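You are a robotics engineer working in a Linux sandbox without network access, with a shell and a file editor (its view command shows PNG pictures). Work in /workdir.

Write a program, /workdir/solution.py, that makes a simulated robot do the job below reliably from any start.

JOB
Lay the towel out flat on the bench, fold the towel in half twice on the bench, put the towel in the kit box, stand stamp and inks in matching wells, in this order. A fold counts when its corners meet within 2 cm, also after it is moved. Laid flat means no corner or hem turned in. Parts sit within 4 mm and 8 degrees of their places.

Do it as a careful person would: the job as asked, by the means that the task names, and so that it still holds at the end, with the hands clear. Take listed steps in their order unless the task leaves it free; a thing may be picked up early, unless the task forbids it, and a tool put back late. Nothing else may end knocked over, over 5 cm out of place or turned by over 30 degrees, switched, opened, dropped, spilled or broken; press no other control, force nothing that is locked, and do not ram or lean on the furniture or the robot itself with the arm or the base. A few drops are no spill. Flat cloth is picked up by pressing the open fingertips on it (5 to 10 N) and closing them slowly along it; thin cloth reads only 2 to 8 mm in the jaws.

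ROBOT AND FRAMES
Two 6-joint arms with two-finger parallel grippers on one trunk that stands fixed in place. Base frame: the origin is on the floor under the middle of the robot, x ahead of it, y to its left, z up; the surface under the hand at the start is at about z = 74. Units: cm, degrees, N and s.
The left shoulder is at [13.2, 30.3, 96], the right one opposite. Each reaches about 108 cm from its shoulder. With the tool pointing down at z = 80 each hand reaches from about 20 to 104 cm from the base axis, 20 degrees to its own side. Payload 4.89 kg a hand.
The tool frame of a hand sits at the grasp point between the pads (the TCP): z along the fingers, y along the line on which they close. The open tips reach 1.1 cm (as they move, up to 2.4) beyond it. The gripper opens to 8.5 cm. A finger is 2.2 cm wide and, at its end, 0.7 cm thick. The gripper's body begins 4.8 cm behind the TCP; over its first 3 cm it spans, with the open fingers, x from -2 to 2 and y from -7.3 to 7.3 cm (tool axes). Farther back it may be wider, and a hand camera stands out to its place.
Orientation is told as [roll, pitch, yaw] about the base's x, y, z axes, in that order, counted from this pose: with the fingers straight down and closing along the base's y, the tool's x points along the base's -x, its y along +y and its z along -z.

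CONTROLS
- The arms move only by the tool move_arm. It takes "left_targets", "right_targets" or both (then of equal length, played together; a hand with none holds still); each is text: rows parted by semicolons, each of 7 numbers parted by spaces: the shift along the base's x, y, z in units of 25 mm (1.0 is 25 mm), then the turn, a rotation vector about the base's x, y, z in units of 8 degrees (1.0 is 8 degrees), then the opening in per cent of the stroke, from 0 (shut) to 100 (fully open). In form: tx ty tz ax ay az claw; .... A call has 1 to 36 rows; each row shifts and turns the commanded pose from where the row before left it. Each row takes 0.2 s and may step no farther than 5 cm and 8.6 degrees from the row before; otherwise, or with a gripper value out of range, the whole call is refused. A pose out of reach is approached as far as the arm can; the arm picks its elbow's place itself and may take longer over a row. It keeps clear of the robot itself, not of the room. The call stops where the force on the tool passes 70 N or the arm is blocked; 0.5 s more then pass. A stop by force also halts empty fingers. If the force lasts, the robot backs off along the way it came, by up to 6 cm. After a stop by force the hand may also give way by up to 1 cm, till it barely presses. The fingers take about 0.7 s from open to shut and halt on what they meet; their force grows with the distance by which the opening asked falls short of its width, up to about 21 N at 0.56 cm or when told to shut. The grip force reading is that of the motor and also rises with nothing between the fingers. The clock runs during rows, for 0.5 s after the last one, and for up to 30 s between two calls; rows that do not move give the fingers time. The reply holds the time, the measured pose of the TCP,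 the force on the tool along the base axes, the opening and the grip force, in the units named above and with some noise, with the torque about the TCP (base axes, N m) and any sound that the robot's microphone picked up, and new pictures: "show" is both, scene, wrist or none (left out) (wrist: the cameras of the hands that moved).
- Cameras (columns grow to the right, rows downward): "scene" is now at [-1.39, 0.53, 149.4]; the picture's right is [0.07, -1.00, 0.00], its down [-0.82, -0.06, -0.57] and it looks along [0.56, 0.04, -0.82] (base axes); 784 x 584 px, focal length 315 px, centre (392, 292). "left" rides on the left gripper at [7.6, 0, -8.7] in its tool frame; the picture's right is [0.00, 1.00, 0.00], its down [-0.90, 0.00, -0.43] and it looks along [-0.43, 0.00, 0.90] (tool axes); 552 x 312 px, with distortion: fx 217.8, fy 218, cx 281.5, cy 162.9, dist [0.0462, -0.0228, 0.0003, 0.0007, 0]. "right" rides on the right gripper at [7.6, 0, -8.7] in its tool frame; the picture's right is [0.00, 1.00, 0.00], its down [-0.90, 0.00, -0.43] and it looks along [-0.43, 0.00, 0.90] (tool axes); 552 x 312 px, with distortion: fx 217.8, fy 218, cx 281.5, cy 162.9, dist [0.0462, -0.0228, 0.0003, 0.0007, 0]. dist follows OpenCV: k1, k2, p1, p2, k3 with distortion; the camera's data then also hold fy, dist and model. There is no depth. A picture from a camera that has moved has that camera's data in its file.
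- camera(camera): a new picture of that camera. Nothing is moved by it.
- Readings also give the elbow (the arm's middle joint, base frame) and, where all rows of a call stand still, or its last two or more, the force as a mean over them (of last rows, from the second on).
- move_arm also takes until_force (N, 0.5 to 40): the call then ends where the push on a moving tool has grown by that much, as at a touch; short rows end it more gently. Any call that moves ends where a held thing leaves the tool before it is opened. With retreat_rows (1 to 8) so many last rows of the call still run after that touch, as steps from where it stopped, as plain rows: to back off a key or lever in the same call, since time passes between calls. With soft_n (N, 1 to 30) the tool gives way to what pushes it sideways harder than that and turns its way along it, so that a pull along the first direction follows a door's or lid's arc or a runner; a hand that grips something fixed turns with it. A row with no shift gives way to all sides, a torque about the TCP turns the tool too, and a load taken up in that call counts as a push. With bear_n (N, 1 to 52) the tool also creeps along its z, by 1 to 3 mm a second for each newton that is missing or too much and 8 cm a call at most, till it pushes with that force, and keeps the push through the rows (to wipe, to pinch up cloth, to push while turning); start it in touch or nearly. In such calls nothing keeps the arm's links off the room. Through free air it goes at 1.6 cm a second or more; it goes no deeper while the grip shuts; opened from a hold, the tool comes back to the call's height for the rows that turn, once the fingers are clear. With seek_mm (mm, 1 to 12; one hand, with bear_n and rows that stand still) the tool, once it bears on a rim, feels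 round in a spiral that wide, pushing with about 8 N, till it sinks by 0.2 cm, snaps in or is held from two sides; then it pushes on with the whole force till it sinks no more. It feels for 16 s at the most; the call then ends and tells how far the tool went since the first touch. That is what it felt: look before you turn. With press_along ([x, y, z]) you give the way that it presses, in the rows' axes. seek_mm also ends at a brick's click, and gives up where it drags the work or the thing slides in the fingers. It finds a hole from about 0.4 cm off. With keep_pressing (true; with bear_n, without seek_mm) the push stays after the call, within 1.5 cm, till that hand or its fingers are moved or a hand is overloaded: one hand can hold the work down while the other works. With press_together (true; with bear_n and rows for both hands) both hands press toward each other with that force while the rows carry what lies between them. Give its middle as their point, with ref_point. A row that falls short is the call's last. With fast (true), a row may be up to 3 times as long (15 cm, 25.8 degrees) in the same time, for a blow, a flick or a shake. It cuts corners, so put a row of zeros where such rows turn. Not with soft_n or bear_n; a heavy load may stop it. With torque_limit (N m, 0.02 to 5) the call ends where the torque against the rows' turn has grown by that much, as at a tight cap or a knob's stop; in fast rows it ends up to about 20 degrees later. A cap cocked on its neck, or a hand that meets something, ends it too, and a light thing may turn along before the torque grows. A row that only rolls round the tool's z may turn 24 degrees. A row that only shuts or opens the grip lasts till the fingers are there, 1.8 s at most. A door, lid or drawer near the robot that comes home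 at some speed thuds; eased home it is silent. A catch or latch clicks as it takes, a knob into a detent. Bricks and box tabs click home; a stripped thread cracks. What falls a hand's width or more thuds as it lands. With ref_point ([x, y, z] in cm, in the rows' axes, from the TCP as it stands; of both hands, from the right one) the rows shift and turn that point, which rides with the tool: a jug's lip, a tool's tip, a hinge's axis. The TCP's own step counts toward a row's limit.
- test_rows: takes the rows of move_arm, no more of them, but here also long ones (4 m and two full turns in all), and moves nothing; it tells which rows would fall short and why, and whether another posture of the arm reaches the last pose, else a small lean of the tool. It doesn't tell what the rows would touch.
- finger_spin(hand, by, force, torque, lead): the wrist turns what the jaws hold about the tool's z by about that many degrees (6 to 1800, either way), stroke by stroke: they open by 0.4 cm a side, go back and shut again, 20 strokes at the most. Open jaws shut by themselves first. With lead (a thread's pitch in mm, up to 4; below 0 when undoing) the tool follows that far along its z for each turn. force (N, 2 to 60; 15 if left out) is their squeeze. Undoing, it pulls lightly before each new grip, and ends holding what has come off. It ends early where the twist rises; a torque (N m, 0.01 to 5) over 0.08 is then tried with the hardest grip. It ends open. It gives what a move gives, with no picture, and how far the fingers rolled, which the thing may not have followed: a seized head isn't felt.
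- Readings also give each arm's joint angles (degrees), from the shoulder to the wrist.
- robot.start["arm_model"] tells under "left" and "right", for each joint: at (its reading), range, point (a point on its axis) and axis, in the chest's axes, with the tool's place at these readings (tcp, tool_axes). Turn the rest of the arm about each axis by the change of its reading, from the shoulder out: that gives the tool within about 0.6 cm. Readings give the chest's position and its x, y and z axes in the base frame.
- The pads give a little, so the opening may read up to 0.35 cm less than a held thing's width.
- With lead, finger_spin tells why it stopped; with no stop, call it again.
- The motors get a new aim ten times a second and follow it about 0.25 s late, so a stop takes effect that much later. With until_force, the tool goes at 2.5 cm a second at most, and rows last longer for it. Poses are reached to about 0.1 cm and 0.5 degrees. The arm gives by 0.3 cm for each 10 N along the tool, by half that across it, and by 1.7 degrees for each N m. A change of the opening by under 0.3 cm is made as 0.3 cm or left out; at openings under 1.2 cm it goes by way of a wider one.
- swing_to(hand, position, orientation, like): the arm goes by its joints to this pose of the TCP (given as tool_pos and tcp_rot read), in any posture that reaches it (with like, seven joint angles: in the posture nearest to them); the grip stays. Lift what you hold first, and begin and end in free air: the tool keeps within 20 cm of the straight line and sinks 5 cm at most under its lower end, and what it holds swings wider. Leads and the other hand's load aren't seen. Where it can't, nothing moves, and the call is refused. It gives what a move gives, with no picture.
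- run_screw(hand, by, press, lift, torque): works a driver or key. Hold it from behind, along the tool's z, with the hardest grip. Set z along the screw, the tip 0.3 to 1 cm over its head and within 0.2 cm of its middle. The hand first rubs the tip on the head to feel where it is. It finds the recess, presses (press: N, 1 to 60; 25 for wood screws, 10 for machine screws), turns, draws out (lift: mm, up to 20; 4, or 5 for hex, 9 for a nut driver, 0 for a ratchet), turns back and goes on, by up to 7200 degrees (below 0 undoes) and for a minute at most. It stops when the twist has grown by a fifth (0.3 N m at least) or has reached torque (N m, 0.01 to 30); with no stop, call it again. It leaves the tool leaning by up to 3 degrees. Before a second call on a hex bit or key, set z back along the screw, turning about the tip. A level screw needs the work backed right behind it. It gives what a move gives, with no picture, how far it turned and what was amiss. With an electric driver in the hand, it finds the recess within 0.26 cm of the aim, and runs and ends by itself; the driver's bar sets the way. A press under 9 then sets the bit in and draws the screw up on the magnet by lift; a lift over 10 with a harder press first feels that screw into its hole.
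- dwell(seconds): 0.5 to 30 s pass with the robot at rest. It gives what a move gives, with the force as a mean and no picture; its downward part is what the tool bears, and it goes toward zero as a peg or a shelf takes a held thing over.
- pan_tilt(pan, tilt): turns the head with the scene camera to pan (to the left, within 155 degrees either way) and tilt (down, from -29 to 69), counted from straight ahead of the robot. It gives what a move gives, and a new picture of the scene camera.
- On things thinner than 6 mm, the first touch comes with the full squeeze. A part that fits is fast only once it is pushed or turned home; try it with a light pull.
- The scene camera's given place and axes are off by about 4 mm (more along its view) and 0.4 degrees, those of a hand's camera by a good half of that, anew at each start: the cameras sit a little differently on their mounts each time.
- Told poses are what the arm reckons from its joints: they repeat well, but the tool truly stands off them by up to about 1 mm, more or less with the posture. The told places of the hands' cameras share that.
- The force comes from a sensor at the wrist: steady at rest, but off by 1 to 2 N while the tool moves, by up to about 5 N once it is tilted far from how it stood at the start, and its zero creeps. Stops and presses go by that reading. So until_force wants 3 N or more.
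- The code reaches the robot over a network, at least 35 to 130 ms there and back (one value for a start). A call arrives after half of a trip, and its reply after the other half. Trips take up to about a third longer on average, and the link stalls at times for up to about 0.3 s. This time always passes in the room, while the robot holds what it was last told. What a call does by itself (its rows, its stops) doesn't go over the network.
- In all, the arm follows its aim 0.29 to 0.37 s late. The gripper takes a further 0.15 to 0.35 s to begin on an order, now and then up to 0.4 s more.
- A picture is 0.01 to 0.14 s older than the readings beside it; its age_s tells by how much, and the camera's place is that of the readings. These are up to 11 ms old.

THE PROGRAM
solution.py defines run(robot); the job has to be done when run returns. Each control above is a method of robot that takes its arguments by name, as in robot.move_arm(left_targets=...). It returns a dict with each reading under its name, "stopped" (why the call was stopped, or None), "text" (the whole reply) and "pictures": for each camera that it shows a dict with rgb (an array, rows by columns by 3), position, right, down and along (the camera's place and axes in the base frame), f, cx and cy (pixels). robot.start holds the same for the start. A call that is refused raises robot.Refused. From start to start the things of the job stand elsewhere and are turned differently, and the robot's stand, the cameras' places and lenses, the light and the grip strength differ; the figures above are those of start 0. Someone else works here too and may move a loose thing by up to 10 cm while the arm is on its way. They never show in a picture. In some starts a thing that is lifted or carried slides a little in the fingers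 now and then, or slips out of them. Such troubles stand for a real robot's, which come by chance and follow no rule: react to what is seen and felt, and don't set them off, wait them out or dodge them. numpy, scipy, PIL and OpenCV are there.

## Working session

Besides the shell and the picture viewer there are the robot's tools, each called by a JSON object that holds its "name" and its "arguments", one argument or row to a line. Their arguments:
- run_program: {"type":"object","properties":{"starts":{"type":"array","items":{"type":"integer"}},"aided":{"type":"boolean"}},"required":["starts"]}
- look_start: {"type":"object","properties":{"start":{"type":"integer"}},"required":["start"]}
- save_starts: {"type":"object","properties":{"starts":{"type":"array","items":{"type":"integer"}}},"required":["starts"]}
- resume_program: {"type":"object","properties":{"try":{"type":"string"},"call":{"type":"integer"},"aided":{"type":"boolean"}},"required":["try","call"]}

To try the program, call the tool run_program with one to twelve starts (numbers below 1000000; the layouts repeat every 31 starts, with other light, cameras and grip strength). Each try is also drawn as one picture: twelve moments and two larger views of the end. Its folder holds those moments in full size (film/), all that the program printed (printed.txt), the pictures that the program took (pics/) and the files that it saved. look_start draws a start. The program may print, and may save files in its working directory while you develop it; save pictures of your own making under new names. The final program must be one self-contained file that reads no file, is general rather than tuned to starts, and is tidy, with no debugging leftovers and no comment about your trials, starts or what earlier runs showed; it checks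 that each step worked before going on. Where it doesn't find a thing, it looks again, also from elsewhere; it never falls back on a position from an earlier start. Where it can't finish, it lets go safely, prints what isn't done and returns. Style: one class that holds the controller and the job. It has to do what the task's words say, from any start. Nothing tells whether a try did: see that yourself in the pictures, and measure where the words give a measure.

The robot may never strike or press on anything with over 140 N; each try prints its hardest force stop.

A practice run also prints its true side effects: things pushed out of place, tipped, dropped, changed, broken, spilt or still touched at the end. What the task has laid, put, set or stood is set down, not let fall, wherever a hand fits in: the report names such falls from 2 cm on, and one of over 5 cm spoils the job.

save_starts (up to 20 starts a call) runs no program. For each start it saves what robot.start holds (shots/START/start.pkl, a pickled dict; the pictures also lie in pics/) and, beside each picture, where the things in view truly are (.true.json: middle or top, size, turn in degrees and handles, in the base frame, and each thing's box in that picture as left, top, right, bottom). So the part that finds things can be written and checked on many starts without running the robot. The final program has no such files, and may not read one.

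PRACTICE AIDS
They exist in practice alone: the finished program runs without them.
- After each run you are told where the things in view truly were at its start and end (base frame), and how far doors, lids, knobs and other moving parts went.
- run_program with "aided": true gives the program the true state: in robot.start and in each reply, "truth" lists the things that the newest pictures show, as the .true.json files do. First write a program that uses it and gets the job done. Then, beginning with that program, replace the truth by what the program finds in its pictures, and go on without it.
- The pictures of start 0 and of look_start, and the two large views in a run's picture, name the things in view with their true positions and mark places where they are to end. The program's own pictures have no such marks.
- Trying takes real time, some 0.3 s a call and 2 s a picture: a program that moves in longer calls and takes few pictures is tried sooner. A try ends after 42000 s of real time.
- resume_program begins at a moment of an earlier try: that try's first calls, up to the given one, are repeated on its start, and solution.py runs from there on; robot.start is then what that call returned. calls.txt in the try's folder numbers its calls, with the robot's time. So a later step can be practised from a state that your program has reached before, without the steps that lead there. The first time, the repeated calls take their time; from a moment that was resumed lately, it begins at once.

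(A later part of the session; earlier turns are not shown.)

View /workdir/tmp/a.png

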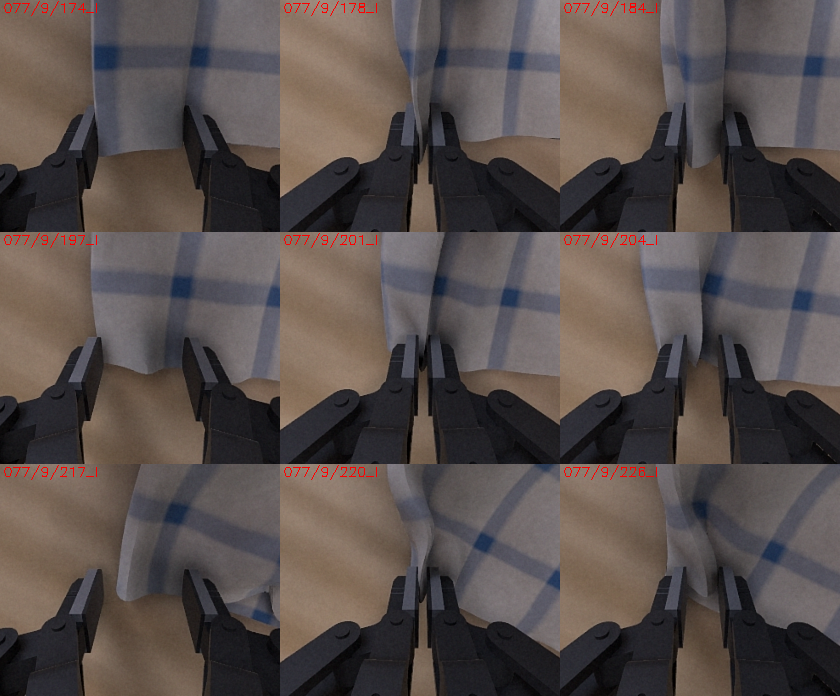

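```bash
cd /workdir && cat src/40_towel_see.py; grep -n "def " src/20_see.py src/30_survey.py | cut -c1-120; sed -n '/def find_box/,/def depth_in_box/p' src/30_survey.py
```

```text
    # ------------------------------------------------------------------ seeing the towel

    def cloth_layers(self, picture):
        """The picture repainted in three layers: what is not wood, what surely is, and the stripes."""
        rgb = cv2.GaussianBlur(picture.rgb, (0, 0), 0.9)
        warmth = self.warmth(rgb)
        calm = cv2.GaussianBlur(warmth, (0, 0), 1.0)
        wood = ndimage.binary_erosion(calm > WOOD_WARMTH - 0.11)
        seeds = np.int32(wood + 2 * ndimage.binary_erosion(calm < WOOD_WARMTH - 0.28))
        relief = np.dstack([100 + 350 * warmth, 120 * np.log(rgb[..., 2] + 30) - 430, 0 * warmth])
        labels = cv2.watershed(np.uint8(np.clip(relief, 0, 255)), seeds)[1:-1, 1:-1]
        cloth = np.pad((labels == 2) + 0.5 * (labels < 0), 1, mode="edge")
        layers = np.float32(np.dstack([cloth, wood, np.log(picture.rgb[..., 0] + 10)]))
        return self.changed(picture, rgb=layers)

    def silhouette(self, pictures, near, half, cell):
        """The towel's outline from above, and where it runs out of sight; None if it isn't seen."""
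        grid = self.grid_around(near, half, cell, BENCH_Z + 0.25)
        inside = self.on_bench(grid.points)
        cloth, weights, weave = 0.0, 0.0, 0.0
        for picture in pictures:
            layers, valid = self.sample(self.cloth_layers(picture), grid.points)
            top = np.uint8(inside > 3.5)
            wood = cv2.findNonZero(np.uint8(valid & (layers[..., 1] > 0.5) & (inside > -4)))
            if wood is not None:
                cv2.fillConvexPoly(top, cv2.convexHull(wood), 1)
            ray = grid.points - picture.position
            weight = valid * ray[..., 2] ** 4 / (ray ** 2).sum(axis=2) ** 4
            cloth += weight * layers[..., 0] * top
            weights += weight
            weave += weight * self.weave_of(layers, cell)
        mask = ndimage.binary_fill_holes(self.largest(self.tidied(cloth > 0.5 * weights, 1, 1)))
        area = mask.sum() * cell ** 2
        if area < 0.7 * half:
            return None
        contour = max(cv2.findContours(np.uint8(mask), cv2.RETR_EXTERNAL, cv2.CHAIN_APPROX_NONE)[0],
                      key=len)[:, 0, ::-1]
        outline = self.evened(grid.origin + cell * contour)
        unseen = np.pad(weights[1:-1, 1:-1] == 0, 1, constant_values=True)
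        unseen = np.float32(ndimage.binary_dilation(unseen, iterations=4))
        return SimpleNamespace(outline=outline, cut=self.read(grid, unseen, outline) > 0, area=area,
                               centre=grid.points[mask][:, :2].mean(axis=0), grid=grid,
                               pictures=pictures,
                               weave=ndimage.gaussian_filter(weave, 1.5 / cell))

    def weave_of(self, layers, cell):
        """Which way the stripes run, as complex numbers whose phase is four times their angle."""
        slope = np.dstack(np.gradient(cv2.GaussianBlur(layers[..., 2], (0, 0), 0.2 / cell))) @ [1, 1j]
        within = cv2.erode(np.uint8(layers[..., 0] > 0.5), self.disc(round(0.9 / cell)))
        return within * abs(slope) * np.exp(4j * np.angle(slope))

    def runs_with_weave(self, shape, start, end):
        """Near 1 if the stripes beside a line follow it all the way, as by an uncovered hem."""
        line, aside = np.linspace(start, end, 24)[3:-3], self.leftward(self.unit(end - start))
        weave = self.read(shape.grid, shape.weave, [line + 2.5 * aside, line - 2.5 * aside])
        agreement = weave * np.exp(-4j * np.radians(self.heading(end - start)))
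        return float((agreement.real / (abs(weave) + 0.03 * abs(weave).max() + 1e-30)).mean(axis=1).max())

    @staticmethod
    def evened(contour):
        """A closed contour, smoothed, running anticlockwise in even steps."""
        if cv2.contourArea(np.float32(contour), oriented=True) < 0:
            contour = contour[::-1]
        contour = ndimage.gaussian_filter1d(contour, 1.0, axis=0, mode="wrap")
        contour = np.vstack([contour, contour[0]])
        way = np.concatenate([[0], np.cumsum(np.linalg.norm(np.diff(contour, axis=0), axis=1))])
        steps = np.arange(0, way[-1], OUTLINE_STEP)
        return np.column_stack([np.interp(steps, way, column) for column in contour.T])

    def tips_of(self, shape):
        """The points of an outline, each with its outward way and how like a corner it is."""
        def arms(length):
            count = round(length / OUTLINE_STEP)
            return (self.unit(np.roll(shape.outline, sign * count, axis=0) - shape.outline)
                    for sign in (1, -1))

        def angles(length):
            back, on = arms(length)
            return np.degrees(np.arctan2(*back.T[::-1]) - np.arctan2(*on.T[::-1])) % 360

        angle = (angles(1.4) + angles(3.0)) / 2
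        out = self.unit(np.subtract(*arms(3.0)) @ [[0, 1], [-1, 0]])
        span = round(5 / OUTLINE_STEP)
        peaks = ((angle == ndimage.minimum_filter1d(angle, span, mode="wrap")) & (angle < 160)
                 & ~ndimage.maximum_filter1d(shape.cut, span, mode="wrap"))
        return [SimpleNamespace(point=shape.outline[i], out=out[i], angle=angle[i], hem=None,
                                blunt=np.clip((0.6 * angle[i] + 0.4 * wide - 100) / 25, 0, 3))
                for i, wide in zip(np.flatnonzero(peaks), angles(8.0)[peaks])]

    def look_at(self, target, distance, yaws=(-90, 0, 90)):
        """A picture of a place on the bench, by the left hand unless that is far from it."""
        spans = {hand: self.gap(target, self.arms[hand].base) for hand in HANDS}
        hand = "left" if 30 < spans["left"] < max(85, spans["right"] + 8) else "right"
        self.travel({hand: self.viewpoint(hand, target, distance, yaws)}, opening=STROKE)
        return self.picture(hand)

    def find_towel(self, distance=52):
        """The whole outline of the towel, from as many pictures as that takes."""
        near = self.towel_near
        for _ in range(2):
            pictures, target = [], near + [0.0, (distance - 36) / 2]
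            for _ in range(4):
                pictures.append(self.look_at(target, distance))
                shape = self.silhouette(pictures, near, 55, 0.15)
                if shape is None or shape.cut.sum() < 4:
                    break
                hidden = shape.outline[shape.cut]
                worst = max(hidden, key=lambda p: min(self.gap(p, one.position) for one in pictures))
                target = 0.7 * worst + 0.3 * shape.centre
            if shape is not None:
                self.towel_near = shape.centre
                return shape
            near = self.map_room().towel
        raise RuntimeError("the towel was not found")

    def overhead(self, hand, point, yaw):
        """The pose whose camera stands straight above a point, or as nearly as the arm allows."""
        outward = self.unit(point - self.arms[hand].base[:2])
        for strain in range(50):
            pose = self.at(point, 0.0, yaw, 3 * min(strain, 12) * outward)
            pose[:3] = np.append(point - max(strain - 12, 0) * outward, BENCH_Z + 25)
            pose[:3] -= self.turn_of(pose).apply(CAMERA_MOUNT)
            if self.posture(hand, pose).spare > 1.2:
                break
        return pose

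    def scan(self, shape):
        """An outline seen anew from above its corners, where raised cloth can't hide a gap."""
        pictures, hands_at = [], self.pose("left")[:2] + self.pose("right")[:2]
        for pair in sorted(self.corners_of(shape).values(),
                           key=lambda pair: self.gap(pair["left"].point + pair["right"].point, hands_at)):
            self.travel({hand: self.overhead(hand, corner.point + corner.aside, self.site.angle - 90 * SIDE[hand])
                         for hand, corner in pair.items()}, opening=STROKE)
            pictures += map(self.picture, HANDS)
        seen = self.silhouette(pictures, shape.centre, 40, 0.1)
        if seen and not seen.cut.any():
            return seen
        shape = self.find_towel()
        return self.silhouette(pictures + shape.pictures, shape.centre, 40, 0.1) or shape

    def box_round(self, shape):
        """The rectangle along an outline's sides, anticlockwise from far left, and its flaws."""
        outline = shape.outline
        rough = self.evened_corners(cv2.boxPoints(cv2.minAreaRect(np.float32(outline))))
        sides = []
        for start, end in zip(rough, np.roll(rough, -1, axis=0)):
            along = self.unit(end - start)
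            way, depth = ((outline - start) @ np.column_stack([along, self.leftward(along)])).T
            own = outline[(way > 3) & (way < self.gap(start, end) - 3) & (depth < depth.max() / 2)]
            if len(own) < 10:
                return None
            sides.append(cv2.fitLine(np.float32(own), cv2.DIST_HUBER, 0.2, 0.01, 0.01).reshape(2, 2))
        corners = np.array([self.crossing(sides[i - 1], sides[i]) for i in range(4)])
        far_left = (corners - shape.centre) @ (self.site.ahead + self.site.left)
        corners = np.roll(corners, -far_left.argmax(), axis=0)
        strays = [cv2.pointPolygonTest(np.float32(corners), tuple(point), True) for point in outline]
        return SimpleNamespace(
            corners=corners, sides=np.linalg.norm(np.roll(corners, -1, axis=0) - corners, axis=1),
            missing=np.array([np.linalg.norm(outline - corner, axis=1).min() for corner in corners]),
            stray=np.abs(strays).max())

    @staticmethod
    def evened_corners(corners):
        return corners if cv2.contourArea(corners, oriented=True) > 0 else corners[::-1]

    @staticmethod
    def crossing(first, second):
        """Where two lines, each a direction and a point, meet."""
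        way = np.linalg.lstsq(np.column_stack([first[0], -second[0]]), second[1] - first[1],
                              rcond=None)[0]
        return np.array(first[1] + way[0] * first[0], float)

    def corners_of(self, shape):
        """The corners of the rectangle round an outline, as tips by side and by hand."""
        box, corners = self.box_round(shape), {NEAR: {}, FAR: {}}
        if box is None:
            raise RuntimeError("the towel has lost its shape")
        for rank, (side, hand) in enumerate(((FAR, "left"), (NEAR, "left"),
                                             (NEAR, "right"), (FAR, "right"))):
            before, point, after = box.corners[(rank + np.arange(-1, 2)) % 4]
            aside, ahead = self.unit(point - np.roll([before, after], rank, axis=0))
            corners[side][hand] = SimpleNamespace(point=point, aside=aside, ahead=ahead,
                                                  out=self.unit(aside + ahead), hem=None,
                                                  size=box.missing[rank])
        return corners

    def misfit(self, shape, deep, wide):
        """How far an outline is from a rectangle of this size on the site: in sides, in corners."""
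        box = self.box_round(shape)
        if box is None:
            return np.inf, np.inf
        return abs(box.sides - [deep, wide, deep, wide]).max(), max(box.stray, box.missing.max())

src/20_see.py:3:    def picture(self, camera):
src/20_see.py:6:    def prepared(self, camera, raw):
src/20_see.py:30:    def balanced(self, rgb, earlier):
src/20_see.py:47:    def own_fingers(self, hand):
src/20_see.py:59:    def project(picture, points):
src/20_see.py:71:    def sample(self, picture, points):
src/20_see.py:78:    def grid(bounds, cell, z):
src/20_see.py:84:    def grid_around(self, point, half, cell, z):
src/20_see.py:89:    def read(grid, layer, points):
src/20_see.py:96:    def warmth(rgb):
src/20_see.py:101:    def ink_strength(rgb, ink):
src/20_see.py:110:    def disc(radius):
src/20_see.py:113:    def tidied(self, mask, opened, closed=0):
src/20_see.py:118:    def largest(mask, weight=None):
src/20_see.py:125:    def fingertip_pixels(self, picture):
src/20_see.py:141:    def calibrate(self, hand, pictures):
src/20_see.py:153:    def viewpoint(self, hand, target, distance, yaws):
src/30_survey.py:3:    def survey(self):
src/30_survey.py:10:    def map_room(self):
src/30_survey.py:28:    def map_bench(self, pictures):
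src/30_survey.py:53:    def edges_of(self, grid, wooden):
src/30_survey.py:61:        def crowding(angle):
src/30_survey.py:76:    def within(grid, edges):
src/30_survey.py:81:    def find_brink(self, near):
src/30_survey.py:95:    def round_things(self, picture, grid, ink, radius, hollow):
src/30_survey.py:111:    def box_in(self, picture, near):
src/30_survey.py:133:    def views_over(self, near):
src/30_survey.py:140:    def find_kit(self, near):
src/30_survey.py:154:    def find_box(self):
src/30_survey.py:163:    def depth_in_box(self, points):
src/30_survey.py:167:    def depth_in_bay(self, points):
src/30_survey.py:171:    def mark_obstacles(self):
src/30_survey.py:182:    def clearance(self, points):
src/30_survey.py:185:    def on_bench(self, points):
src/30_survey.py:188:    def elbow_room(self, points):
src/30_survey.py:192:    def footing(self, points):
src/30_survey.py:196:    def choose_site(self):
src/30_survey.py:222:    def on_site(self, ahead, left):
    def find_box(self):
        near = self.box.wells["yellow"]
        for picture in self.views_over(near):
            box = self.box_in(picture, near)
            if box:
                self.box = box
                return
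        raise RuntimeError("the kit box was not found")

    def depth_in_box(self, points):
```

```bash
cd /workdir && python3 - <<'E'
import re
s=open('src/50_towel_hold.py').read()
for n in 'settle stroke lift holding carry release put_down lay_flat draw_out fetch'.split():
    print(re.search(r'    def '+n+r'\(.*?\n(?=\n    (def |@|# ---)|\n*\Z)',s,re.S)[0])
E
cat tmp/fk.sh; cat tmp/fk.py 2>/dev/null | head -60
```

```text
    def settle(self, poses):
        for hand, pose in poses.items():
            self.move({hand: [self.shifted(pose, z=BENCH_Z - 1.2)]}, step=0.4, ease=1, until_force=3.5)

    def stroke(self, ways, opening, force, timing, thickness=0.0):
        """Bear on the cloth and move the jaws, one finger staying put and one going its way.

        `timing` counts the rows before, during and after the jaws' motion.
        """
        before, during, after = timing
        rows = {}
        for hand, way in ways.items():
            widths = np.linspace(self.opening[hand], opening, during + 1)
            widths = np.pad(widths, (before, after), "edge")
            shifts = widths / 2 - 0.005 * (-1) ** np.arange(len(widths))
            sinking = self.shortening(np.maximum(widths, widths[0]))
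            changes = np.column_stack([np.outer(shifts, way), -sinking, 0 * widths,
                                       -np.outer(self.roll_over(thickness, widths), way)])
            rows[hand] = self.rows_along(hand, self.pose(hand) + changes - changes[0])
            rows[hand][:, 6] = 100 * widths[1:] / STROKE
            self.opening[hand] = opening
        self.send(rows, bear_n=force)

    def lift(self, hands, by, **options):
        return self.move({hand: [self.raised(self.pose(hand), by)] for hand in hands}, **options)

    def holding(self):
        return [hand for hand in HANDS if self.opening[hand] == 0 and self.width(hand) > 0.06]

    def carry(self, paths, **options):
        """A move with cloth in the hands, which must still be there afterwards."""
        self.go(paths, **options)
        if set(paths) - set(self.holding()):
            raise RuntimeError("the towel slipped from a hand")

    def release(self, outs, draw=3.5):
        """Open the hands and draw them out from under the cloth."""
        self.set_jaws(outs, 1.6)
        poses = {hand: self.pose(hand) for hand in outs}
        self.move({hand: [self.shifted(pose, (draw - 1) * outs[hand], pose[2] + 0.5),
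                          self.shifted(pose, draw * outs[hand], pose[2] + 3),
                          self.at(pose[:2] + draw * outs[hand], BENCH_Z + 8, pose[3])]
                   for hand, pose in poses.items()}, step=2.5)
        self.shake_off(outs)

    def put_down(self):
        """Lower whatever cloth is held onto a free part of the bench and take the hands away."""
        hands = self.holding()
        if len(hands) == 2 and self.pose("right")[2] > BENCH_Z + 20:
            self.set_jaws([hands.pop()], STROKE)
        paths = {hand: [self.shifted(self.pose(hand), z=BENCH_Z + 3)] for hand in hands}
        if len(hands) == 1 and self.pose(hands[0])[2] > BENCH_Z + 20:
            pose, points = self.pose(hands[0]), self.bench.grid.points[..., :2]
            cost = np.linalg.norm(points - pose[:2], axis=2)
            cost += 9 * np.maximum(14 - np.minimum(self.bench.clear, self.bench.inside), 0)
            for hand in {"left", *hands}:
                cost += 9 * np.maximum(np.linalg.norm(points - self.arms[hand].base[:2], axis=2) - 90, 0)
            above = self.at(points.reshape(-1, 2)[cost.argmin()], BENCH_Z + 50, pose[3])
            paths = {hands[0]: [above, self.shifted(above, z=BENCH_Z + 4)]}
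            self.towel_near = above[:2]
            self.make_way(hands[0], paths[hands[0]])
        if hands:
            self.move(paths, step=3.0, ease=6)
        self.set_jaws(HANDS, 3.0)
        self.move({hand: [self.risen(hand, BENCH_Z + 8)] for hand in HANDS})
        self.shake_off(HANDS)

    def lay_flat(self):
        """Work on the towel until its outline is the whole rectangle, and give that outline.

        What is folded on top is scooped outward; what is tucked under comes on top when the
        towel is turned over.
        """
        areas, tolerance = [], 0.95
        for _ in range(30):
            try:
                shape = self.find_towel()
                if self.lies_open(shape):
                    shape, flat = self.smooth_out(shape, tolerance)
                    if flat:
                        return shape
                    tolerance = min(tolerance + 0.05, 1.3)
                areas.append(shape.area)
                stuck = len(areas) > 4 and max(areas[-4:]) < 1.03 * max(areas[:-4])
                pairs = [] if stuck and shape.area < 0.9 * TOWEL_AREA else self.likely_pairs(shape)
                if (pairs and pairs[0].doubt < 3 and not self.best_pair(pairs[:1])
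                        and any(self.tug(shape, tip) for tip in pairs[0].ends)):
                    continue
                grips = self.best_pair(pairs)
                if grips:
                    self.spread(grips)
                else:
                    areas = []
                    self.draw_out(shape)
            except RuntimeError:
                self.put_down()
        raise RuntimeError("the towel would not lie flat")

    def draw_out(self, shape):
        """Take the likeliest corner in the left hand and trail the towel out from it."""
        def cost(grip):
            return (grip.tip.angle / 30 + 0.3 * grip.cost + 2 * self.misses_at(grip.tip)
                    - self.gap(grip.tip.point, shape.centre) / 8)

        grips = [grip for tip in self.tips_of(shape) if self.clearance(tip.point) > 1.5
                 for grip in self.grips_on("left", tip, BITES[0])]
        if grips:
            self.take({"left": min(grips, key=cost)}, (3.4, 4.2, 5.4))
            self.trail()
        else:
            self.fetch(shape)

    def fetch(self, shape):
        """Take the towel by its middle and set it down where its corners can be got at."""
        grips = [SimpleNamespace(hand=hand, pose=pose, out=out, bite=6.0)
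                 for hand in HANDS for out in self.toward(np.arange(0, 180, 30)).T
                 for pose in self.stances(hand, shape.centre, out, 0.0, 6.8)]
        grip = min(grips, key=lambda grip: np.hypot(*grip.pose[4:6]) + abs(grip.pose[3]) / 30, default=None)
        if grip is None:
            raise RuntimeError("the towel is out of reach")
        self.pinch({grip.hand: grip})
        self.lift([grip.hand], 45, step=3.0)
        self.put_down()

cd /workdir; dev/build.sh dev/harness.py dev/gaps.py dev/x.py && (OMP_NUM_THREADS=1 timeout 560 python3 tmp/fake.py $1 > tmp/f1.txt 2>&1 & OMP_NUM_THREADS=1 timeout 560 python3 tmp/fake.py $2 > tmp/f2.txt 2>&1; wait; cat tmp/f1.txt tmp/f2.txt | cut -c1-220)
```

```bash
cd /workdir && cat tmp/fake.py; cat > dev/r.py <<'E'
VARS=[]
@resumed
def run(j):
    j.limit=5000; T0=time.time()
    way,sh={'072_start12:129':(-75,10),'072_start9:131':(-61,6)}[j.key]; hd=way; way=j.toward(way); A=np.array([[*way,0],[*j.leftward(way),0],[0,0,1]])
    P={h:j.shifted(j.pose(h),sh*way) for h in HANDS}; H=P['left'][2]-74; M=(P['left']+P['right'])[:2]/2
    def tl(p,t): return j.pose_of(p[:3],j.turn_of(j.at(p,0,0,-t*way))*j.turn_of(p))
    at=lambda L,hs=HANDS:{h:[tl(j.shifted(P[h],a*way,74+z),t) for a,z,t in L] for h in hs}
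    def K(tag):
        m=(j.pose('left')+j.pose('right'))[:2]/2; k=((np.array(j.truth['towel']['own_corners'])-[*m,74.1])@A.T)[[3,0,1,2]]
        F=lambda v:' '.join('%.1f'%x for x in v); D=k[:,None]-k[None]
        print(tag,j.n,'x',F(k[:,0]),'y',F(k[:,1]),'z',F(k[:,2]),'gap %.1f/%.1f'%(np.linalg.norm(D[...,:2],axis=2).max(),np.linalg.norm(D,axis=2).max()),'top %.1f'%(j.truth['towel']['top_z']-74),j.width('left'),j.width('right'))
    j.picture('scene')
    for i,(h0,t,op,back) in enumerate(VARS):
        j.move(at([(-5,H,0)]),step=2,ease=4); K('hang')
        j.play(at([(-12,H,0),(-3,H-1,0),(6,H-8,0)]),[1,1,1],fast=True)
        j.move(at([(25,h0,t)]),step=1.6,ease=3); K(' laid %s'%((h0,t,op,back),))
        b=back*op/2; j.opening.update(left=op,right=op); j.play(at([(25,h0,t),(25-b*np.cos(np.radians(t)),h0+b*np.sin(np.radians(t)),t)]),[1,2]); j.call('dwell',seconds=1.5); K(' open'); j.picture('left'); j.picture('right')
        if i==len(VARS)-1: break
        j.opening.update(left=0,right=0); j.play(at([(25,h0,t)]*2),[2,2])
        j.move(at([(20,8,0),(8,H,0)]),step=2,ease=4)
    print(time.strftime('%T',time.gmtime(T0)),time.strftime('%T',time.gmtime()))
E
dev/v.sh "VARS=[(1.1,25,2.2,.5),(.9,0,2.2,0),(1.1,25,3.0,1),(1.1,25,2.2,.5)]"
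```

```text
# smoke test of the motion code with a kinematic stand-in for the robot
import sys; sys.path.insert(0,'dev')
from off import *
def shp(j,c,u,L,W):
    v=j.leftward(u); K=[c+a*L/2*u+b*W/2*v for a,b in((1,1),(-1,1),(-1,-1),(1,-1))]
    o=j.evened(np.vstack([np.linspace(K[i],K[(i+1)%4],200)[:-1] for i in range(4)])); g=j.grid_around(c,40,1,74)
    return SimpleNamespace(outline=o,centre=c,area=L*W,cut=np.zeros(len(o),bool),pictures=[],grid=g,weave=np.ones((80,80),complex))
def fake(s):
    j=job(s); j.T=0; j.slack=2; j.low=99; j.W=0.19; j.least={2:.2,4:.25}; j.bites2=(3.4,); j.bites4=(4.,)
    def call(control,**k):
        n=0; R={h:np.array([r.split() for r in k[h+'_targets'].split(';')],float) for h in HANDS if h+'_targets' in k}
        for h,r in R.items():
            assert len(r)<=36 and np.linalg.norm(r[:,:3],axis=1).max()<=(6 if 'fast' in k else 2) and np.linalg.norm(r[:,3:6],axis=1).max()<=8.6/8*(3 if 'fast' in k else 1),(len(r),r); n=len(r)
        for i in range(n):
            for h,r in R.items():
                j.state[h+'_tool_pos']=j.state[h+'_tool_pos']+2.5*r[i,:3]*(0.7 if 'until_force' in k else 1)
                j.state[h+'_tcp_rot']=(Rotation.from_rotvec(8*r[i,3:6],degrees=True)*Rotation.from_euler('xyz',j.state[h+'_tcp_rot'],degrees=True)).as_euler('xyz',degrees=True)
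                j.state[h+'_grip_width']=max(r[i,6]*.085,.45)
            rb=j.room_between({h:j.pose(h) for h in HANDS})
            if rb<min(j.low-3,0.5): import traceback; print([f.name for f in traceback.extract_stack()][-7:-2],round(rb,1),j.pose("left"),j.pose("right"))
            j.low=min(j.low,rb)
        j.T+=n*.2+.5; j.state['stopped']=None; return {'stopped':None}
    j.call=call; j.picture=lambda c:None; j.find_box=lambda:None
    j.silhouette=lambda *a:j.shape
    j.towel_near=j.site.centre; j.park(*HANDS)
    return j
if __name__=='__main__':
  import time
  I=lambda v:str(np.round(v).astype(int).tolist()).replace(' ','')
  for s in map(int,sys.argv[1:]):
    j=fake(s); j.shape=shp(j,j.on_site(0,0),j.site.left,47.3,34.4); o=[]
    j.W=.6; j.holding=lambda:[h for h in HANDS if j.opening[h]==0]; pl=j.plan_lift
    def plan(c,*b):
        t=time.time(); p=pl(c,*b)
        if b or not p: return p
        H=p.holds
        o.append('| >%s c%.1f %ds '%(I([*p.berth.end,p.berth.heading]),p.cost,time.time()-t)+I([H[0][h].lean for h in HANDS])+I([H[-1][h].tilt for h in HANDS])); return p
    j.plan_lift=plan; t=time.time()
    try:
        h=j.halve(j.shape,j.site.angle,1); j.shape=shp(j,j.towel_near,j.toward(h+90),47.3,17.2)
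        h=j.halve(j.inspect(47.3,17.2,2),h+90,2); j.shape=shp(j,j.towel_near,j.toward(h),23.6,17.2); j.box_towel(h,2)
    except RuntimeError as e: o.append(str(e)[4:40]*('hangs' not in str(e)))
    print(s,I(j.site.centre),round(j.T),round(time.time()-t),round(j.low,1),*o,flush=True)
12:11:44
```

{"name": "resume_program", "arguments": {
  "try": "072_start9",
  "call": 131,
  "aided": true
}}

```text
start 9: the program ran to its end; ended at 302 s after 5 calls; force stops 0; side effects: towel is still touched; picture: runs/078_start9/film.png
truly, at the start (base frame, cm): towel middle [85.5, 32.2, 76.3], its own corners [[83.5, 45.6, 74.1], [91.1, 31.8, 74.1], [71.7, 26.9, 74.1], [89.0, 45.1, 74.7]], 20% lying open; bench top [92.3, -29.5, 74.0], turned -90.0 degrees; kit box top [68.8, -21.2, 74.5], turned -90.0 degrees; dot stamp middle [72.2, -46.4, 77.6], turned -174.0 degrees; red ink pot middle [78.7, -45.6, 76.9], turned -84.0 degrees; yellow ink pot middle [65.6, -47.1, 76.9], turned -84.0 degrees; green ink pot middle [59.1, -47.8, 76.9], turned -84.0 degrees; blue ink pot middle [85.3, -44.9, 76.9], turned -84.0 degrees; kit box middle [68.8, -24.5, 75.8], turned -90.0 degrees; ink tray middle [72.2, -46.4, 74.5], turned -84.0 degrees
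truly, at the end (base frame, cm): towel middle [74.0, 13.1, 74.5], its own corners [[75.5, 26.9, 74.3], [75.0, 27.2, 74.2], [75.6, 27.2, 75.6], [77.0, 25.8, 74.7]], 26% lying open; kit box top [68.8, -21.2, 74.5], turned -90.0 degrees; kit box middle [68.8, -24.5, 75.8], turned -90.0 degrees
hang 2 x -0.6 -1.5 -1.2 -3.2 y 7.5 8.3 8.0 8.3 z 2.4 2.0 1.7 2.3 gap 2.8/2.8 top 25.6 0.47 0.39
 laid (1.1, 25, 2.2, 0.5) 4 x -20.2 -21.9 -22.4 -22.1 y 9.0 8.2 7.9 8.5 z 0.6 0.2 0.1 1.5 gap 2.4/2.5 top 2.6 0.47 0.39
EXC Refused: row 1 steps farther than a row can; nothing moved
```

```bash
cd /workdir && tail -12 runs/078_start9/log.txt | head -2 | cut -c1-200; sed -n 5p runs/078_start9/log.txt; python3 - <<'E'
s=open('/workdir/dev/r.py').read()
s=s.replace("j.play(at([(25,h0,t),(25-b*np.cos(np.radians(t)),h0+b*np.sin(np.radians(t)),t)]),[1,2])","Q={h:j.pose(h) for h in HANDS}; j.play({h:[Q[h],j.raised(j.shifted(Q[h],-b*np.cos(np.radians(t))*way),b*np.sin(np.radians(t)))] for h in HANDS},[1,2])")
s=s.replace("j.play(at([(25,h0,t)]*2),[2,2])","j.play({h:[Q[h]]*2 for h in HANDS},[2,2])").replace("(-61,6)","(-61,2)")
open('/workdir/dev/r.py','w').write(s)
E
dev/v.sh "VARS=[(1.1,25,2.2,.5),(.9,0,2.2,0),(1.1,25,3.0,1),(1.1,25,2.2,.5)]"
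```

```text
  File "solution.py", line 2029, in call
    try: r=super().call(control,**kw)
4 t302 r54   l[84.7,7.0,75.2,32.2,-9.0,7.2] F[0.3,0.7,2.0] w0.47 r[73.1,0.6,75.3,26.0,0.6,28.3] F[0.4,1.0,1.0] w0.39 
12:13:34
```

{"name": "resume_program", "arguments": {
  "try": "072_start9",
  "call": 131,
  "aided": true
}}

```text
start 9: the program ran to its end; ended at 363 s after 35 calls; force stops 0; side effects: towel is still touched; picture: runs/079_start9/film.png
truly, at the start (base frame, cm): towel middle [85.5, 32.2, 76.3], its own corners [[83.5, 45.6, 74.1], [91.1, 31.8, 74.1], [71.7, 26.9, 74.1], [89.0, 45.1, 74.7]], 20% lying open; bench top [92.3, -29.5, 74.0], turned -90.0 degrees; kit box top [68.8, -21.2, 74.5], turned -90.0 degrees; dot stamp middle [72.2, -46.4, 77.6], turned -174.0 degrees; red ink pot middle [78.7, -45.6, 76.9], turned -84.0 degrees; yellow ink pot middle [65.6, -47.1, 76.9], turned -84.0 degrees; green ink pot middle [59.1, -47.8, 76.9], turned -84.0 degrees; blue ink pot middle [85.3, -44.9, 76.9], turned -84.0 degrees; kit box middle [68.8, -24.5, 75.8], turned -90.0 degrees; ink tray middle [72.2, -46.4, 74.5], turned -84.0 degrees
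truly, at the end (base frame, cm): towel middle [71.5, 17.1, 74.3], its own corners [[73.2, 31.0, 74.5], [72.7, 31.2, 74.5], [73.1, 30.9, 75.7], [73.9, 30.2, 74.3]], 26% lying open; kit box top [68.8, -21.2, 74.5], turned -90.0 degrees; kit box middle [68.8, -24.5, 75.8], turned -90.0 degrees
hang 2 x -0.3 -1.2 -1.0 -2.9 y 7.5 8.4 8.0 8.3 z 2.4 1.9 1.6 2.2 gap 2.7/2.7 top 25.6 0.47 0.39
 laid (1.1, 25, 2.2, 0.5) 4 x -20.4 -22.1 -22.5 -22.1 y 8.7 7.9 7.8 8.3 z 0.6 0.2 0.2 1.5 gap 2.3/2.3 top 2.6 0.47 0.39
 open 6 x -19.9 -21.7 -22.1 -21.7 y 8.5 7.9 7.8 8.1 z 0.6 0.2 0.2 1.6 gap 2.3/2.3 top 2.2 2.21 2.21
hang 11 x -0.9 -1.5 -1.3 -3.1 y 8.2 8.4 8.0 8.6 z 1.9 1.3 1.0 1.8 gap 2.2/2.2 top 25.3 0.39 0.29
 laid (0.9, 0, 2.2, 0) 13 x -20.2 -21.8 -22.3 -22.1 y 9.0 8.4 8.2 8.4 z 0.4 0.2 0.1 1.5 gap 2.2/2.3 top 2.4 0.39 0.31
 open 15 x -20.2 -21.8 -22.3 -22.1 y 8.9 8.3 8.1 8.4 z 0.4 0.1 0.1 1.5 gap 2.2/2.3 top 1.9 2.21 2.21
hang 20 x 0.1 -0.4 -0.4 -1.9 y 8.1 8.7 7.9 8.4 z 1.5 1.2 0.9 1.4 gap 2.0/2.0 top 24.9 0.47 0.31
 laid (1.1, 25, 3.0, 1) 22 x -21.4 -22.4 -22.7 -22.5 y 8.7 8.4 8.1 8.0 z 0.2 0.5 0.5 1.6 gap 1.4/1.9 top 2.0 0.47 0.31
 open 24 x -20.1 -21.1 -21.4 -21.2 y 8.7 8.4 8.1 8.0 z 0.2 0.4 0.4 1.7 gap 1.4/2.0 top 2.0 2.96 2.99
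hang 29 x -0.1 -0.6 -0.4 -1.9 y 7.7 8.1 7.5 8.4 z 1.1 0.8 0.4 1.1 gap 1.9/1.9 top 24.6 0.36 0.29
 laid (1.1, 25, 2.2, 0.5) 31 x -21.5 -22.5 -22.9 -22.6 y 8.4 8.2 7.8 8.1 z 0.2 0.4 0.4 1.6 gap 1.5/1.8 top 1.8 0.36 0.29
 open 33 x -21.0 -22.0 -22.5 -22.0 y 8.4 8.2 7.8 8.0 z 0.2 0.4 0.4 1.6 gap 1.6/1.8 top 1.7 2.16 2.21
12:13:42 12:21:01
```

```bash
cd /workdir && rm -rf tmp/src_075 && cp -r src tmp/src_075 && python3 - <<'E'
import sys; sys.path.insert(0,'dev')
from ed import *
f='60_fold.py'
method(f,'crease_at','''
    def crease_at(self, centre, heading, length, width, layers):
        """The middle line of a towel that is to be halved, with the length that will hang from it."""
        return SimpleNamespace(middle=centre, heading=heading, layers=layers, sense=0,
                               span=width - 2 * GRIP_INSET, drop=(length - RIDGE_OPENING) / 2)
''')
method(f,'crease_after','''
    def crease_after(self, crease, berth):
        """The next line to lift the towel by, once it is halved onto a berth."""
        if crease.layers == 2:
            return self.changed(crease, middle=berth.end, heading=berth.heading, layers=4)
        return self.crease_at(self.middle_on(crease, berth), berth.heading + 90, crease.span + 2 * GRIP_INSET,
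                              crease.drop + RIDGE_OPENING / 2 + 0.3, 2)

    def middle_on(self, crease, berth):
        return berth.end - (crease.drop / 2 - 1) * self.toward(berth.heading)
''')
method(f,'halve','''
    def fold_lengthwise(self, shape):
        """Fold the flat towel into a long strip.  Gives the crease for the second fold."""
        missing = self.box_round(shape).missing
        plan = self.plan_lift(self.crease_of(shape, self.site.angle, 1))
        self.pick_up(plan, self.pinch_ridge)
        self.fly(plan, self.swing_down)
        self.release_ridge()
        self.find_box()
        self.mark_obstacles()
        crease = self.crease_of(self.inspect(TOWEL_LONG, PAD_SHORT, STRIP_TOLERANCE), plan.berth.heading + 90, 2)
        # The fuller of the two upper corners is the one to go underneath: it is less apt to turn in.
        return self.changed(crease, sense=np.sign(missing @ [1, -1, 1, -1]))

    def fold_across(self, crease):
        """Fold the strip in half and open the hands at its crease.  Gives the way on into the box."""
        plan = self.plan_lift(crease)
        self.pick_up(plan, self.pinch_ruck)
        self.fly(plan, self.swing_down)
        self.ease_jaws(plan.berth.heading, RESTING_OPENING)
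        self.call("dwell", seconds=3.0)
        self.check_pad(plan)
        return plan

    def check_pad(self, plan):
        """See from where the hands are that no layer has fallen out of the folded towel."""
        shape = self.silhouette([self.picture(hand) for hand in HANDS], self.towel_near, 25, 0.15)
        return shape
''')
method(f,'box_towel','''
    def box_towel(self, plan):
        """Lift the folded towel by its last crease into the bay, and see that it lies inside."""
        self.ease_jaws(plan.berth.heading, 0.0)
        self.fly(plan.sequel, self.draw_down)
        self.release_ridge()
        self.find_box()
        shape = self.inspect(PAD_LONG, PAD_SHORT, PAD_TOLERANCE)
        if self.depth_in_bay(shape.outline).min() < -1.0:
            raise RuntimeError("the towel hangs over the wall of the box")
''')
sub(f,"run, berths = LANDING[0][0] * crease.drop, []","run, berths = crease.drop + LANDING[0][1] - 3, []")
sub(f,"""                            0.5 * (92 - np.linalg.norm(again - arm.base[:2], axis=1))]""","""                            0.5 * (92 - np.linalg.norm(again - arm.base[:2], axis=1))]""")
method(f,'plan_lift','''
    def plan_lift(self, crease):
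        plan = self.easiest_lift(crease, self.holds_on(crease), 60.0)
        if plan is None:
            raise RuntimeError("the two hands can't carry the towel from where it lies")
        return plan

    def easiest_lift(self, crease, firsts, budget, look_ahead=True):
        """The way to lift and lay a crease that is easiest, counting the lift to follow; or None."""
        best = None
        for berth in self.berths_in_bay() if crease.layers == 4 else self.berths_on_bench(crease):
            for plan in self.flights(crease, berth, firsts, budget):
                if look_ahead and plan.cost < budget:
                    self.add_sequel(plan, budget - plan.cost)
                if plan.cost < budget:
                    best, budget = plan, 0.9 * plan.cost - 0.3
        return best

    def add_sequel(self, plan, budget):
        """Plan the next lift too.  For the way into the box the hands stay as they are."""
        crease = self.crease_after(plan.crease, plan.berth)
        if crease.layers == 4:
            crease = self.changed(crease, heading=crease.heading + 90 * (1 - plan.sense), sense=plan.sense)
            plan.sequel = self.easiest_lift(crease, plan.holds[-1:], budget, False)
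            plan.cost += plan.sequel.cost if plan.sequel else np.inf
        else:
            plan.sequel = self.easiest_lift(crease, self.holds_on(crease), min(budget, 25.0), False)
            plan.cost += plan.sequel.cost if plan.sequel else 25.0
''')
method(f,'plan_flight','''
    def flights(self, crease, berth, firsts, budget):
        """The series of holds that take a crease to a berth.

        Their sense is 1 if the half that lies ahead of the crease comes to lie underneath, else -1.
        """
        turns = {sense: self.wrap(berth.heading - crease.heading + 90 * (1 - sense)) for sense in (1, -1)}
        for (sense, turn), first in product(turns.items(), firsts):
            holds, lines = [first], self.flight(crease, berth, turn)
            cost = berth.trouble + 2 * self.strain(first) + (turn / 120) ** 2 + 4.0 * (sense == -crease.sense)
            cost += 2.0 * (lines[:, 2].max() > TRAY_Z + STAMP_HEIGHT + crease.drop)
            while cost < budget and len(holds) <= len(lines) and abs(turn) < 150:
                holds.append(self.cheapest({hand: list(self.leanings(hand, grip, lines[len(holds) - 1]))
                                            for hand, grip in holds[-1].items()}, 1.0))
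                cost += self.strain(holds[-1]) / 3 if holds[-1] else np.inf
            if cost < budget and len(holds) > len(lines):
                yield SimpleNamespace(cost=cost, holds=holds, crease=crease, berth=berth, sense=sense)
''')
method(f,'lift_and_lay','''
    def pick_up(self, plan, grasp):
        way = self.toward(plan.crease.heading)
        stands = {hand: self.shifted(grip.pose, -plan.sense * CREASE_BIAS[plan.crease.layers] * way)
                  for hand, grip in plan.holds[0].items()}
        self.travel({hand: self.aside(hand, stand) for hand, stand in stands.items()}, opening=RIDGE_OPENING)
        self.go({hand: [self.shifted(stand, z=BENCH_Z + 7)] for hand, stand in stands.items()})
        grasp(stands, way)

    def fly(self, plan, land):
        """Lift the crease that the hands have pinched, and lay it on its berth."""
        self.go({hand: [self.shifted(self.pose(hand), z=BENCH_Z + 6)] for hand in HANDS}, step=1.0)
        if min(map(self.width, HANDS)) < FIRM:
            raise RuntimeError("a hand has not got hold of the towel")
        paths = {hand: np.array([hold[hand].pose for hold in plan.holds]) for hand in HANDS}
        stretch = TAUTNESS / 2 * (paths["left"] - paths["right"]) * [1, 1, 0, 0, 0, 0]
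        paths = {hand: path + SIDE[hand] * stretch for hand, path in paths.items()}
        count = len(plan.berth.profile)
        self.carry({hand: path[1:-count] for hand, path in paths.items()}, step=2.0, ease=6)
        self.towel_near = self.middle_on(plan.crease, plan.berth)
        land({hand: path[-count:] for hand, path in paths.items()})
''')
sub(f,'''    def swing_down(self, paths):
        """Swing the hems back as they come down: landing upright, the lowest would turn under."""''','''    def swing_down(self, paths):
        """Swing the hems back as they come down: landing upright, the lowest would turn under."""''')
method(f,'pinch_edge','''
    def ease_jaws(self, heading, opening):
        """Open or shut the jaws on a laid crease by moving the upper fingers only."""
        paths = {}
        for hand in HANDS:
            pose = self.pose(hand)
            across = self.turn_of(pose).apply([0.0, 1.0, 0.0])
            across *= -np.sign(across[:2] @ self.toward(heading))
            goal = pose + [*0.4 * (opening - self.opening[hand]) * across, 0, 0, 0]
            paths[hand] = [pose if opening else goal, goal]
            self.opening[hand] = opening
        self.play(paths, [1, 2] if opening else [2, 3])
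''')
method(f,'pinch_ruck','''
    def pinch_ruck(self, poses, way):
        """Pinch up both layers of a halved towel.

        At the hems a pinch would take the upper layer only.  So the folded side is lifted first,
        which raises a ruck in both, and the other hand shuts on that.
        """
        first, second = sorted(HANDS, key=lambda hand: poses[hand][:2] @ self.leftward(way))
        self.opening[second] = 8.0
        for more in (0.0, 0.7, 1.2):
            self.pinch_ridge({first: poses[first]}, way, RIDGE_OPENING + more)
            pinched = self.width(first)
            self.go({first: [self.raised(self.pose(first), RUCK_LIFT)], second: [self.pose(second)]}, step=1.0)
            if self.width(first) > max(FOURFOLD[0], 0.6 * pinched):
                break
        for height in RUCK_GRIPS:
            self.go({second: [self.shifted(poses[second], z=BENCH_Z + height)]}, step=2.0, opening=8.0)
            self.set_jaws([second], 0.0)
            if FOURFOLD[0] < self.width(second) < FOURFOLD[1] or height == RUCK_GRIPS[-1]:
                break
            self.lift([second], 2.0, opening=8.0)
            self.lift([first], 1.5, step=1.0)
''')
h='00_head.py'
sub(h,"FOURFOLD = (0.27, 0.8) ","FOURFOLD = (0.28, 0.8) ")
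sub(h,"EDGE_BITE, LIP_GRIP = 2.3, 0.75\n","RESTING_OPENING = 2.8\nSTRIP_TOLERANCE, PAD_TOLERANCE = 2.0, 2.0\n")
sub(h,"3.9, (1.3, 0.9, 1.6)","3.9, (1.3, 1.5, 1.7)")
sub(h,"{1: 0.15, 2: 0.3, 4: 0.0} ","{1: 0.3, 2: 0.5}          ")
sub(h,"LANDING = ((1.3, 0, 1, 2, 0), (0.42, 0, 0.5, 0, 10), (0, 0, 0, 1.7, 35))","LANDING = ((1, 15, 1, 2, 0), (1, -3, 1, -6, 10), (0, 0, 0, 1.1, 30))")
sub(h,"SWING = ((0.52, 0), (0.26, 0), (0, 0), (0.26, 0.31), (0.63, 0.85), (1, 1)) ","SWING = ((0.39, 0), (0, 0), (0.5, 0.125), (1, 1)) ")
s=open('tmp/fake.py').read()
s=s[:s.index("    def plan(c,*b):")]+'''    def plan(c):
        t=time.time(); p=pl(c)
        for q in [p]+[p.sequel]*(c.layers==2):
            H=q.holds; o.append('| >%s c%.1f s%d%d %ds '%(I([*q.berth.end,q.berth.heading]),q.cost,q.sense,q.crease.sense,time.time()-t)+I([H[0][h].lean for h in HANDS])+I([H[-1][h].tilt for h in HANDS]))
        return p
    j.plan_lift=plan; t=time.time(); insp=j.inspect
    def inspect(a,b,t):
        j.shape=shp(j,j.towel_near,j.toward(j.hd+90*(a>30)),a,b); return j.shape
    fly=j.fly
    def fl(p,l): j.hd=p.berth.heading; fly(p,l)
    j.inspect=inspect; j.fly=fl
    try:
        c=j.fold_lengthwise(j.shape); st=dict(j.state)
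        for c.sense in (1,-1):
            j.state=dict(st); o.append('\\n     '); j.box_towel(j.fold_across(c))
    except RuntimeError as e: o.append(str(e)[4:40]*('hangs' not in str(e)))
    print(s,I(j.site.centre),round(j.T),round(time.time()-t),round(j.low,1),*o,flush=True)
'''
open('tmp/fake.py','w').write(s)
E
cat > dev/gaps.py <<'E'

Dev.phase=''; STRIP_TOLERANCE=PAD_TOLERANCE=9
F_=lambda v:' '.join('%.1f'%x for x in v)
def K_(j,tag):
    if 'towel' not in j.truth: return
    K=np.array(j.truth['towel']['own_corners']); l,r=j.pose('left')[:2],j.pose('right')[:2]; fr=j.toward(j.plan.berth.heading); m=j.plan.berth.end
    if j.holding(): m=(l+r)/2; n=j.leftward(j.unit(l-r)); e={h:j.plan.holds[-1][h].pose[:2] for h in HANDS}; fr=n*np.sign(j.leftward(e['left']-e['right'])@fr)
    A=np.array([[*fr,0],[*j.leftward(fr),0],[0,0,1]]); D=K[:,None]-K[None] if j.phase!='f1' else (K-K[::-1])[None]
    log('>> K',j.phase+'.'+tag,j.n,str(r1((K-[*m,74.1])@A.T)).replace(' ',''),'| %.1f/%.1f'%(np.linalg.norm(D[...,:2],axis=2).max(),np.linalg.norm(D,axis=2).max()),'| top',round(j.truth['towel']['top_z']-74,1),'w',*[j.width(h) for h in HANDS])
def around(name,pre=None,post=None):
    f=getattr(Dev,name)
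    def wrapper(self,*a,**k):
        if pre: pre(self,*a)
        r=f(self,*a,**k)
        if post: post(self,r,*a)
        return r
    setattr(Dev,name,wrapper)
I_=lambda v:str(np.round(v).astype(int).tolist()).replace(' ','')
def _fly(j,p,land):
    c=p.crease; j.phase={1:'f1',2:'f2',4:'bx'}[c.layers]; j.plan=p; j.leg=0; H=p.holds
    log('>> PLAN %s>%s c%.1f sense %d/%d span %.1f drop %.1f'%(r1([*c.middle,c.heading]),I_([*p.berth.end,p.berth.heading]),p.cost,p.sense,c.sense,c.span,c.drop),*[I_([H[0][h].turn])+I_([x[h].lean for x in H])+I_([x[h].tilt/10 for x in H]) for h in HANDS])
    if j.truth: j.picture('scene')
around('fly',_fly)
def _pre(j,*a):
    if j.phase and j.leg==0: K_(j,'pin')
def _post(j,*a):
    if j.phase and (j.leg==0 or j.pose('left')[2]<80): K_(j,'hang' if j.leg==0 else 'laid')
    j.leg=1
around('carry',_pre,_post)
def _keep(j,s,tag):
    if s is None: return
    b=j.box_round(s); j.keep('shape%03d'%j.n,dict(tag=tag,outline=s.outline,cut=s.cut,truth=j.truth.get('towel'),end=j.plan.berth.end,heading=j.plan.berth.heading))
    if b: log('>> V',tag,j.n,'sides',F_(b.sides),'miss',F_(b.missing),'stray %.1f'%b.stray,'area %.0f'%s.area,'cut',s.cut.sum())
def _seen(j,s,*a): K_(j,'see'); _keep(j,s,j.phase)
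around('inspect',None,_seen)
def _pad(j,s,*a):
    _seen(j,s)
    if s: j.draw(s,'v%03d'%j.n)
around('check_pad',None,_pad)
def folds(j,shape):
    j.call('pan_tilt',pan=j.heading(j.site.centre+j.box.centre),tilt=48.)
    j.box_towel(j.fold_across(j.fold_lengthwise(shape))); log('>> BOXED',j.n,round(j.state['time']))
E
cat > dev/x.py <<'E'
@guarded
def run(j):
    j.survey(); log('>> @site',j.site.centre,j.site.angle)
    while j.state['time']<520:
        j.phase=''; shape=j.lay_flat(); log('>> FLAT',j.n,'%d'%j.state['time'])
        try: folds(j,shape)
        except RuntimeError as e:
            log('>> ERR',j.n,str(e)[:100]); j.phase=''; j.put_down()
class Late(Exception): pass
def _limited(self,*a):
    if self.state['time']>(900 if self.phase else 720): raise Late()
around('find_towel',_limited)
Dev.limit=930
E
bash tmp/fk.sh "22 12 17 4" "0 29 5 16"
```

```text
22 [90,-1] 150 13 3.7 | >[75,2,-180] c9.8 s-10 4s [0,0][-20,-30] 
      | >[45,-24,-180] c14.1 s-11 4s [0,28][-30,0] | >[43,19,180] c3.0 s-1-1 4s [0,28][0,10] 
      | >[45,-24,-180] c10.1 s-1-1 2s [0,28][-30,0] | >[43,19,180] c3.0 s-1-1 2s [0,28][0,10]
12 [76,25] 161 29 2.5 | >[66,0,-180] c2.6 s-10 11s [0,0][-20,-20] 
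      | >[69,-18,-105] c4.6 s11 7s [7,-14][30,10] | >[28,19,-180] c1.3 s11 7s [7,-14][-30,0] 
      | >[78,-3,60] c3.8 s-1-1 9s [7,-14][-20,0] | >[50,19,0] c1.6 s-1-1 9s [7,-14][0,0]
17 [86,29] 144 9 2.6 | >[64,26,-175] c11.9 s-10 4s [0,0][-20,-30] 
      | >[81,8,-70] c10.9 s11 2s [-21,7][-20,10] | >[90,-11,0] c3.9 s11 2s [-21,7][0,0] 
      | >[68,24,-205] c9.0 s-1-1 2s [-21,7][-30,-30] | >[68,-11,180] c0.8 s-1-1 2s [-21,7][0,0]
4 [69,34] 144 12 2.6 | >[51,33,-180] c4.4 s-10 7s [0,0][-20,-20] 
      | >[72,15,-60] c4.6 s11 2s [-21,7][20,10] | >[75,-6,0] c0.8 s11 2s [-21,7][0,0] 
      | >[54,26,-195] c4.2 s-1-1 1s [-21,7][-20,-30] | >[53,-6,-180] c0.3 s-1-1 1s [-21,7][0,0]
0 [83,1] 150 22 1.9 | >[70,2,-180] c4.3 s-10 12s [0,0][-20,-20] 
      | >[80,-4,-75] c7.5 s11 5s [-7,14][-10,20] | >[55,24,0] c4.7 s11 5s [-7,14][0,0] 
      | >[46,-21,-165] c5.5 s-1-1 3s [-7,14][-20,-10] | >[33,24,-180] c2.7 s-1-1 3s [-7,14][20,0]
29 [71,-6] 150 124 2.5 | >[54,-4,-180] c2.3 s-10 37s [0,0][-20,-20] 
      | >[62,-18,-105] c12.0 s11 46s [7,-14][30,10] | >[53,-46,-180] c10.1 s11 46s [7,-14][10,0] 
      | >[63,14,-270] c11.2 s-1-1 39s [-21,7][-30,-20] | >[53,-46,-180] c8.0 s-1-1 39s [-21,7][0,0]
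5 [79,15] 156 19 1.3 | >[63,15,-180] c3.0 s-10 7s [0,0][-20,-20] 
      | >[69,-8,-90] c6.0 s11 4s [21,0][20,0] | >[63,-26,-180] c2.6 s11 4s [21,0][0,0] 
      | >[68,22,-270] c6.2 s-1-1 6s [21,0][-20,10] | >[85,-26,0] c2.6 s-1-1 6s [21,0][10,0]
16 [87,7] 152 16 1.8 | >[72,4,-180] c5.1 s-10 6s [0,0][-20,-30] 
      | >[44,-18,-165] c6.7 s11 4s [21,0][20,10] | >[38,29,-180] c2.7 s11 4s [21,0][-10,0] 
      | >[45,-12,-180] c7.2 s-1-1 3s [-7,21][-20,-10] | >[38,29,-180] c2.6 s-1-1 3s [-7,21][10,0]
```

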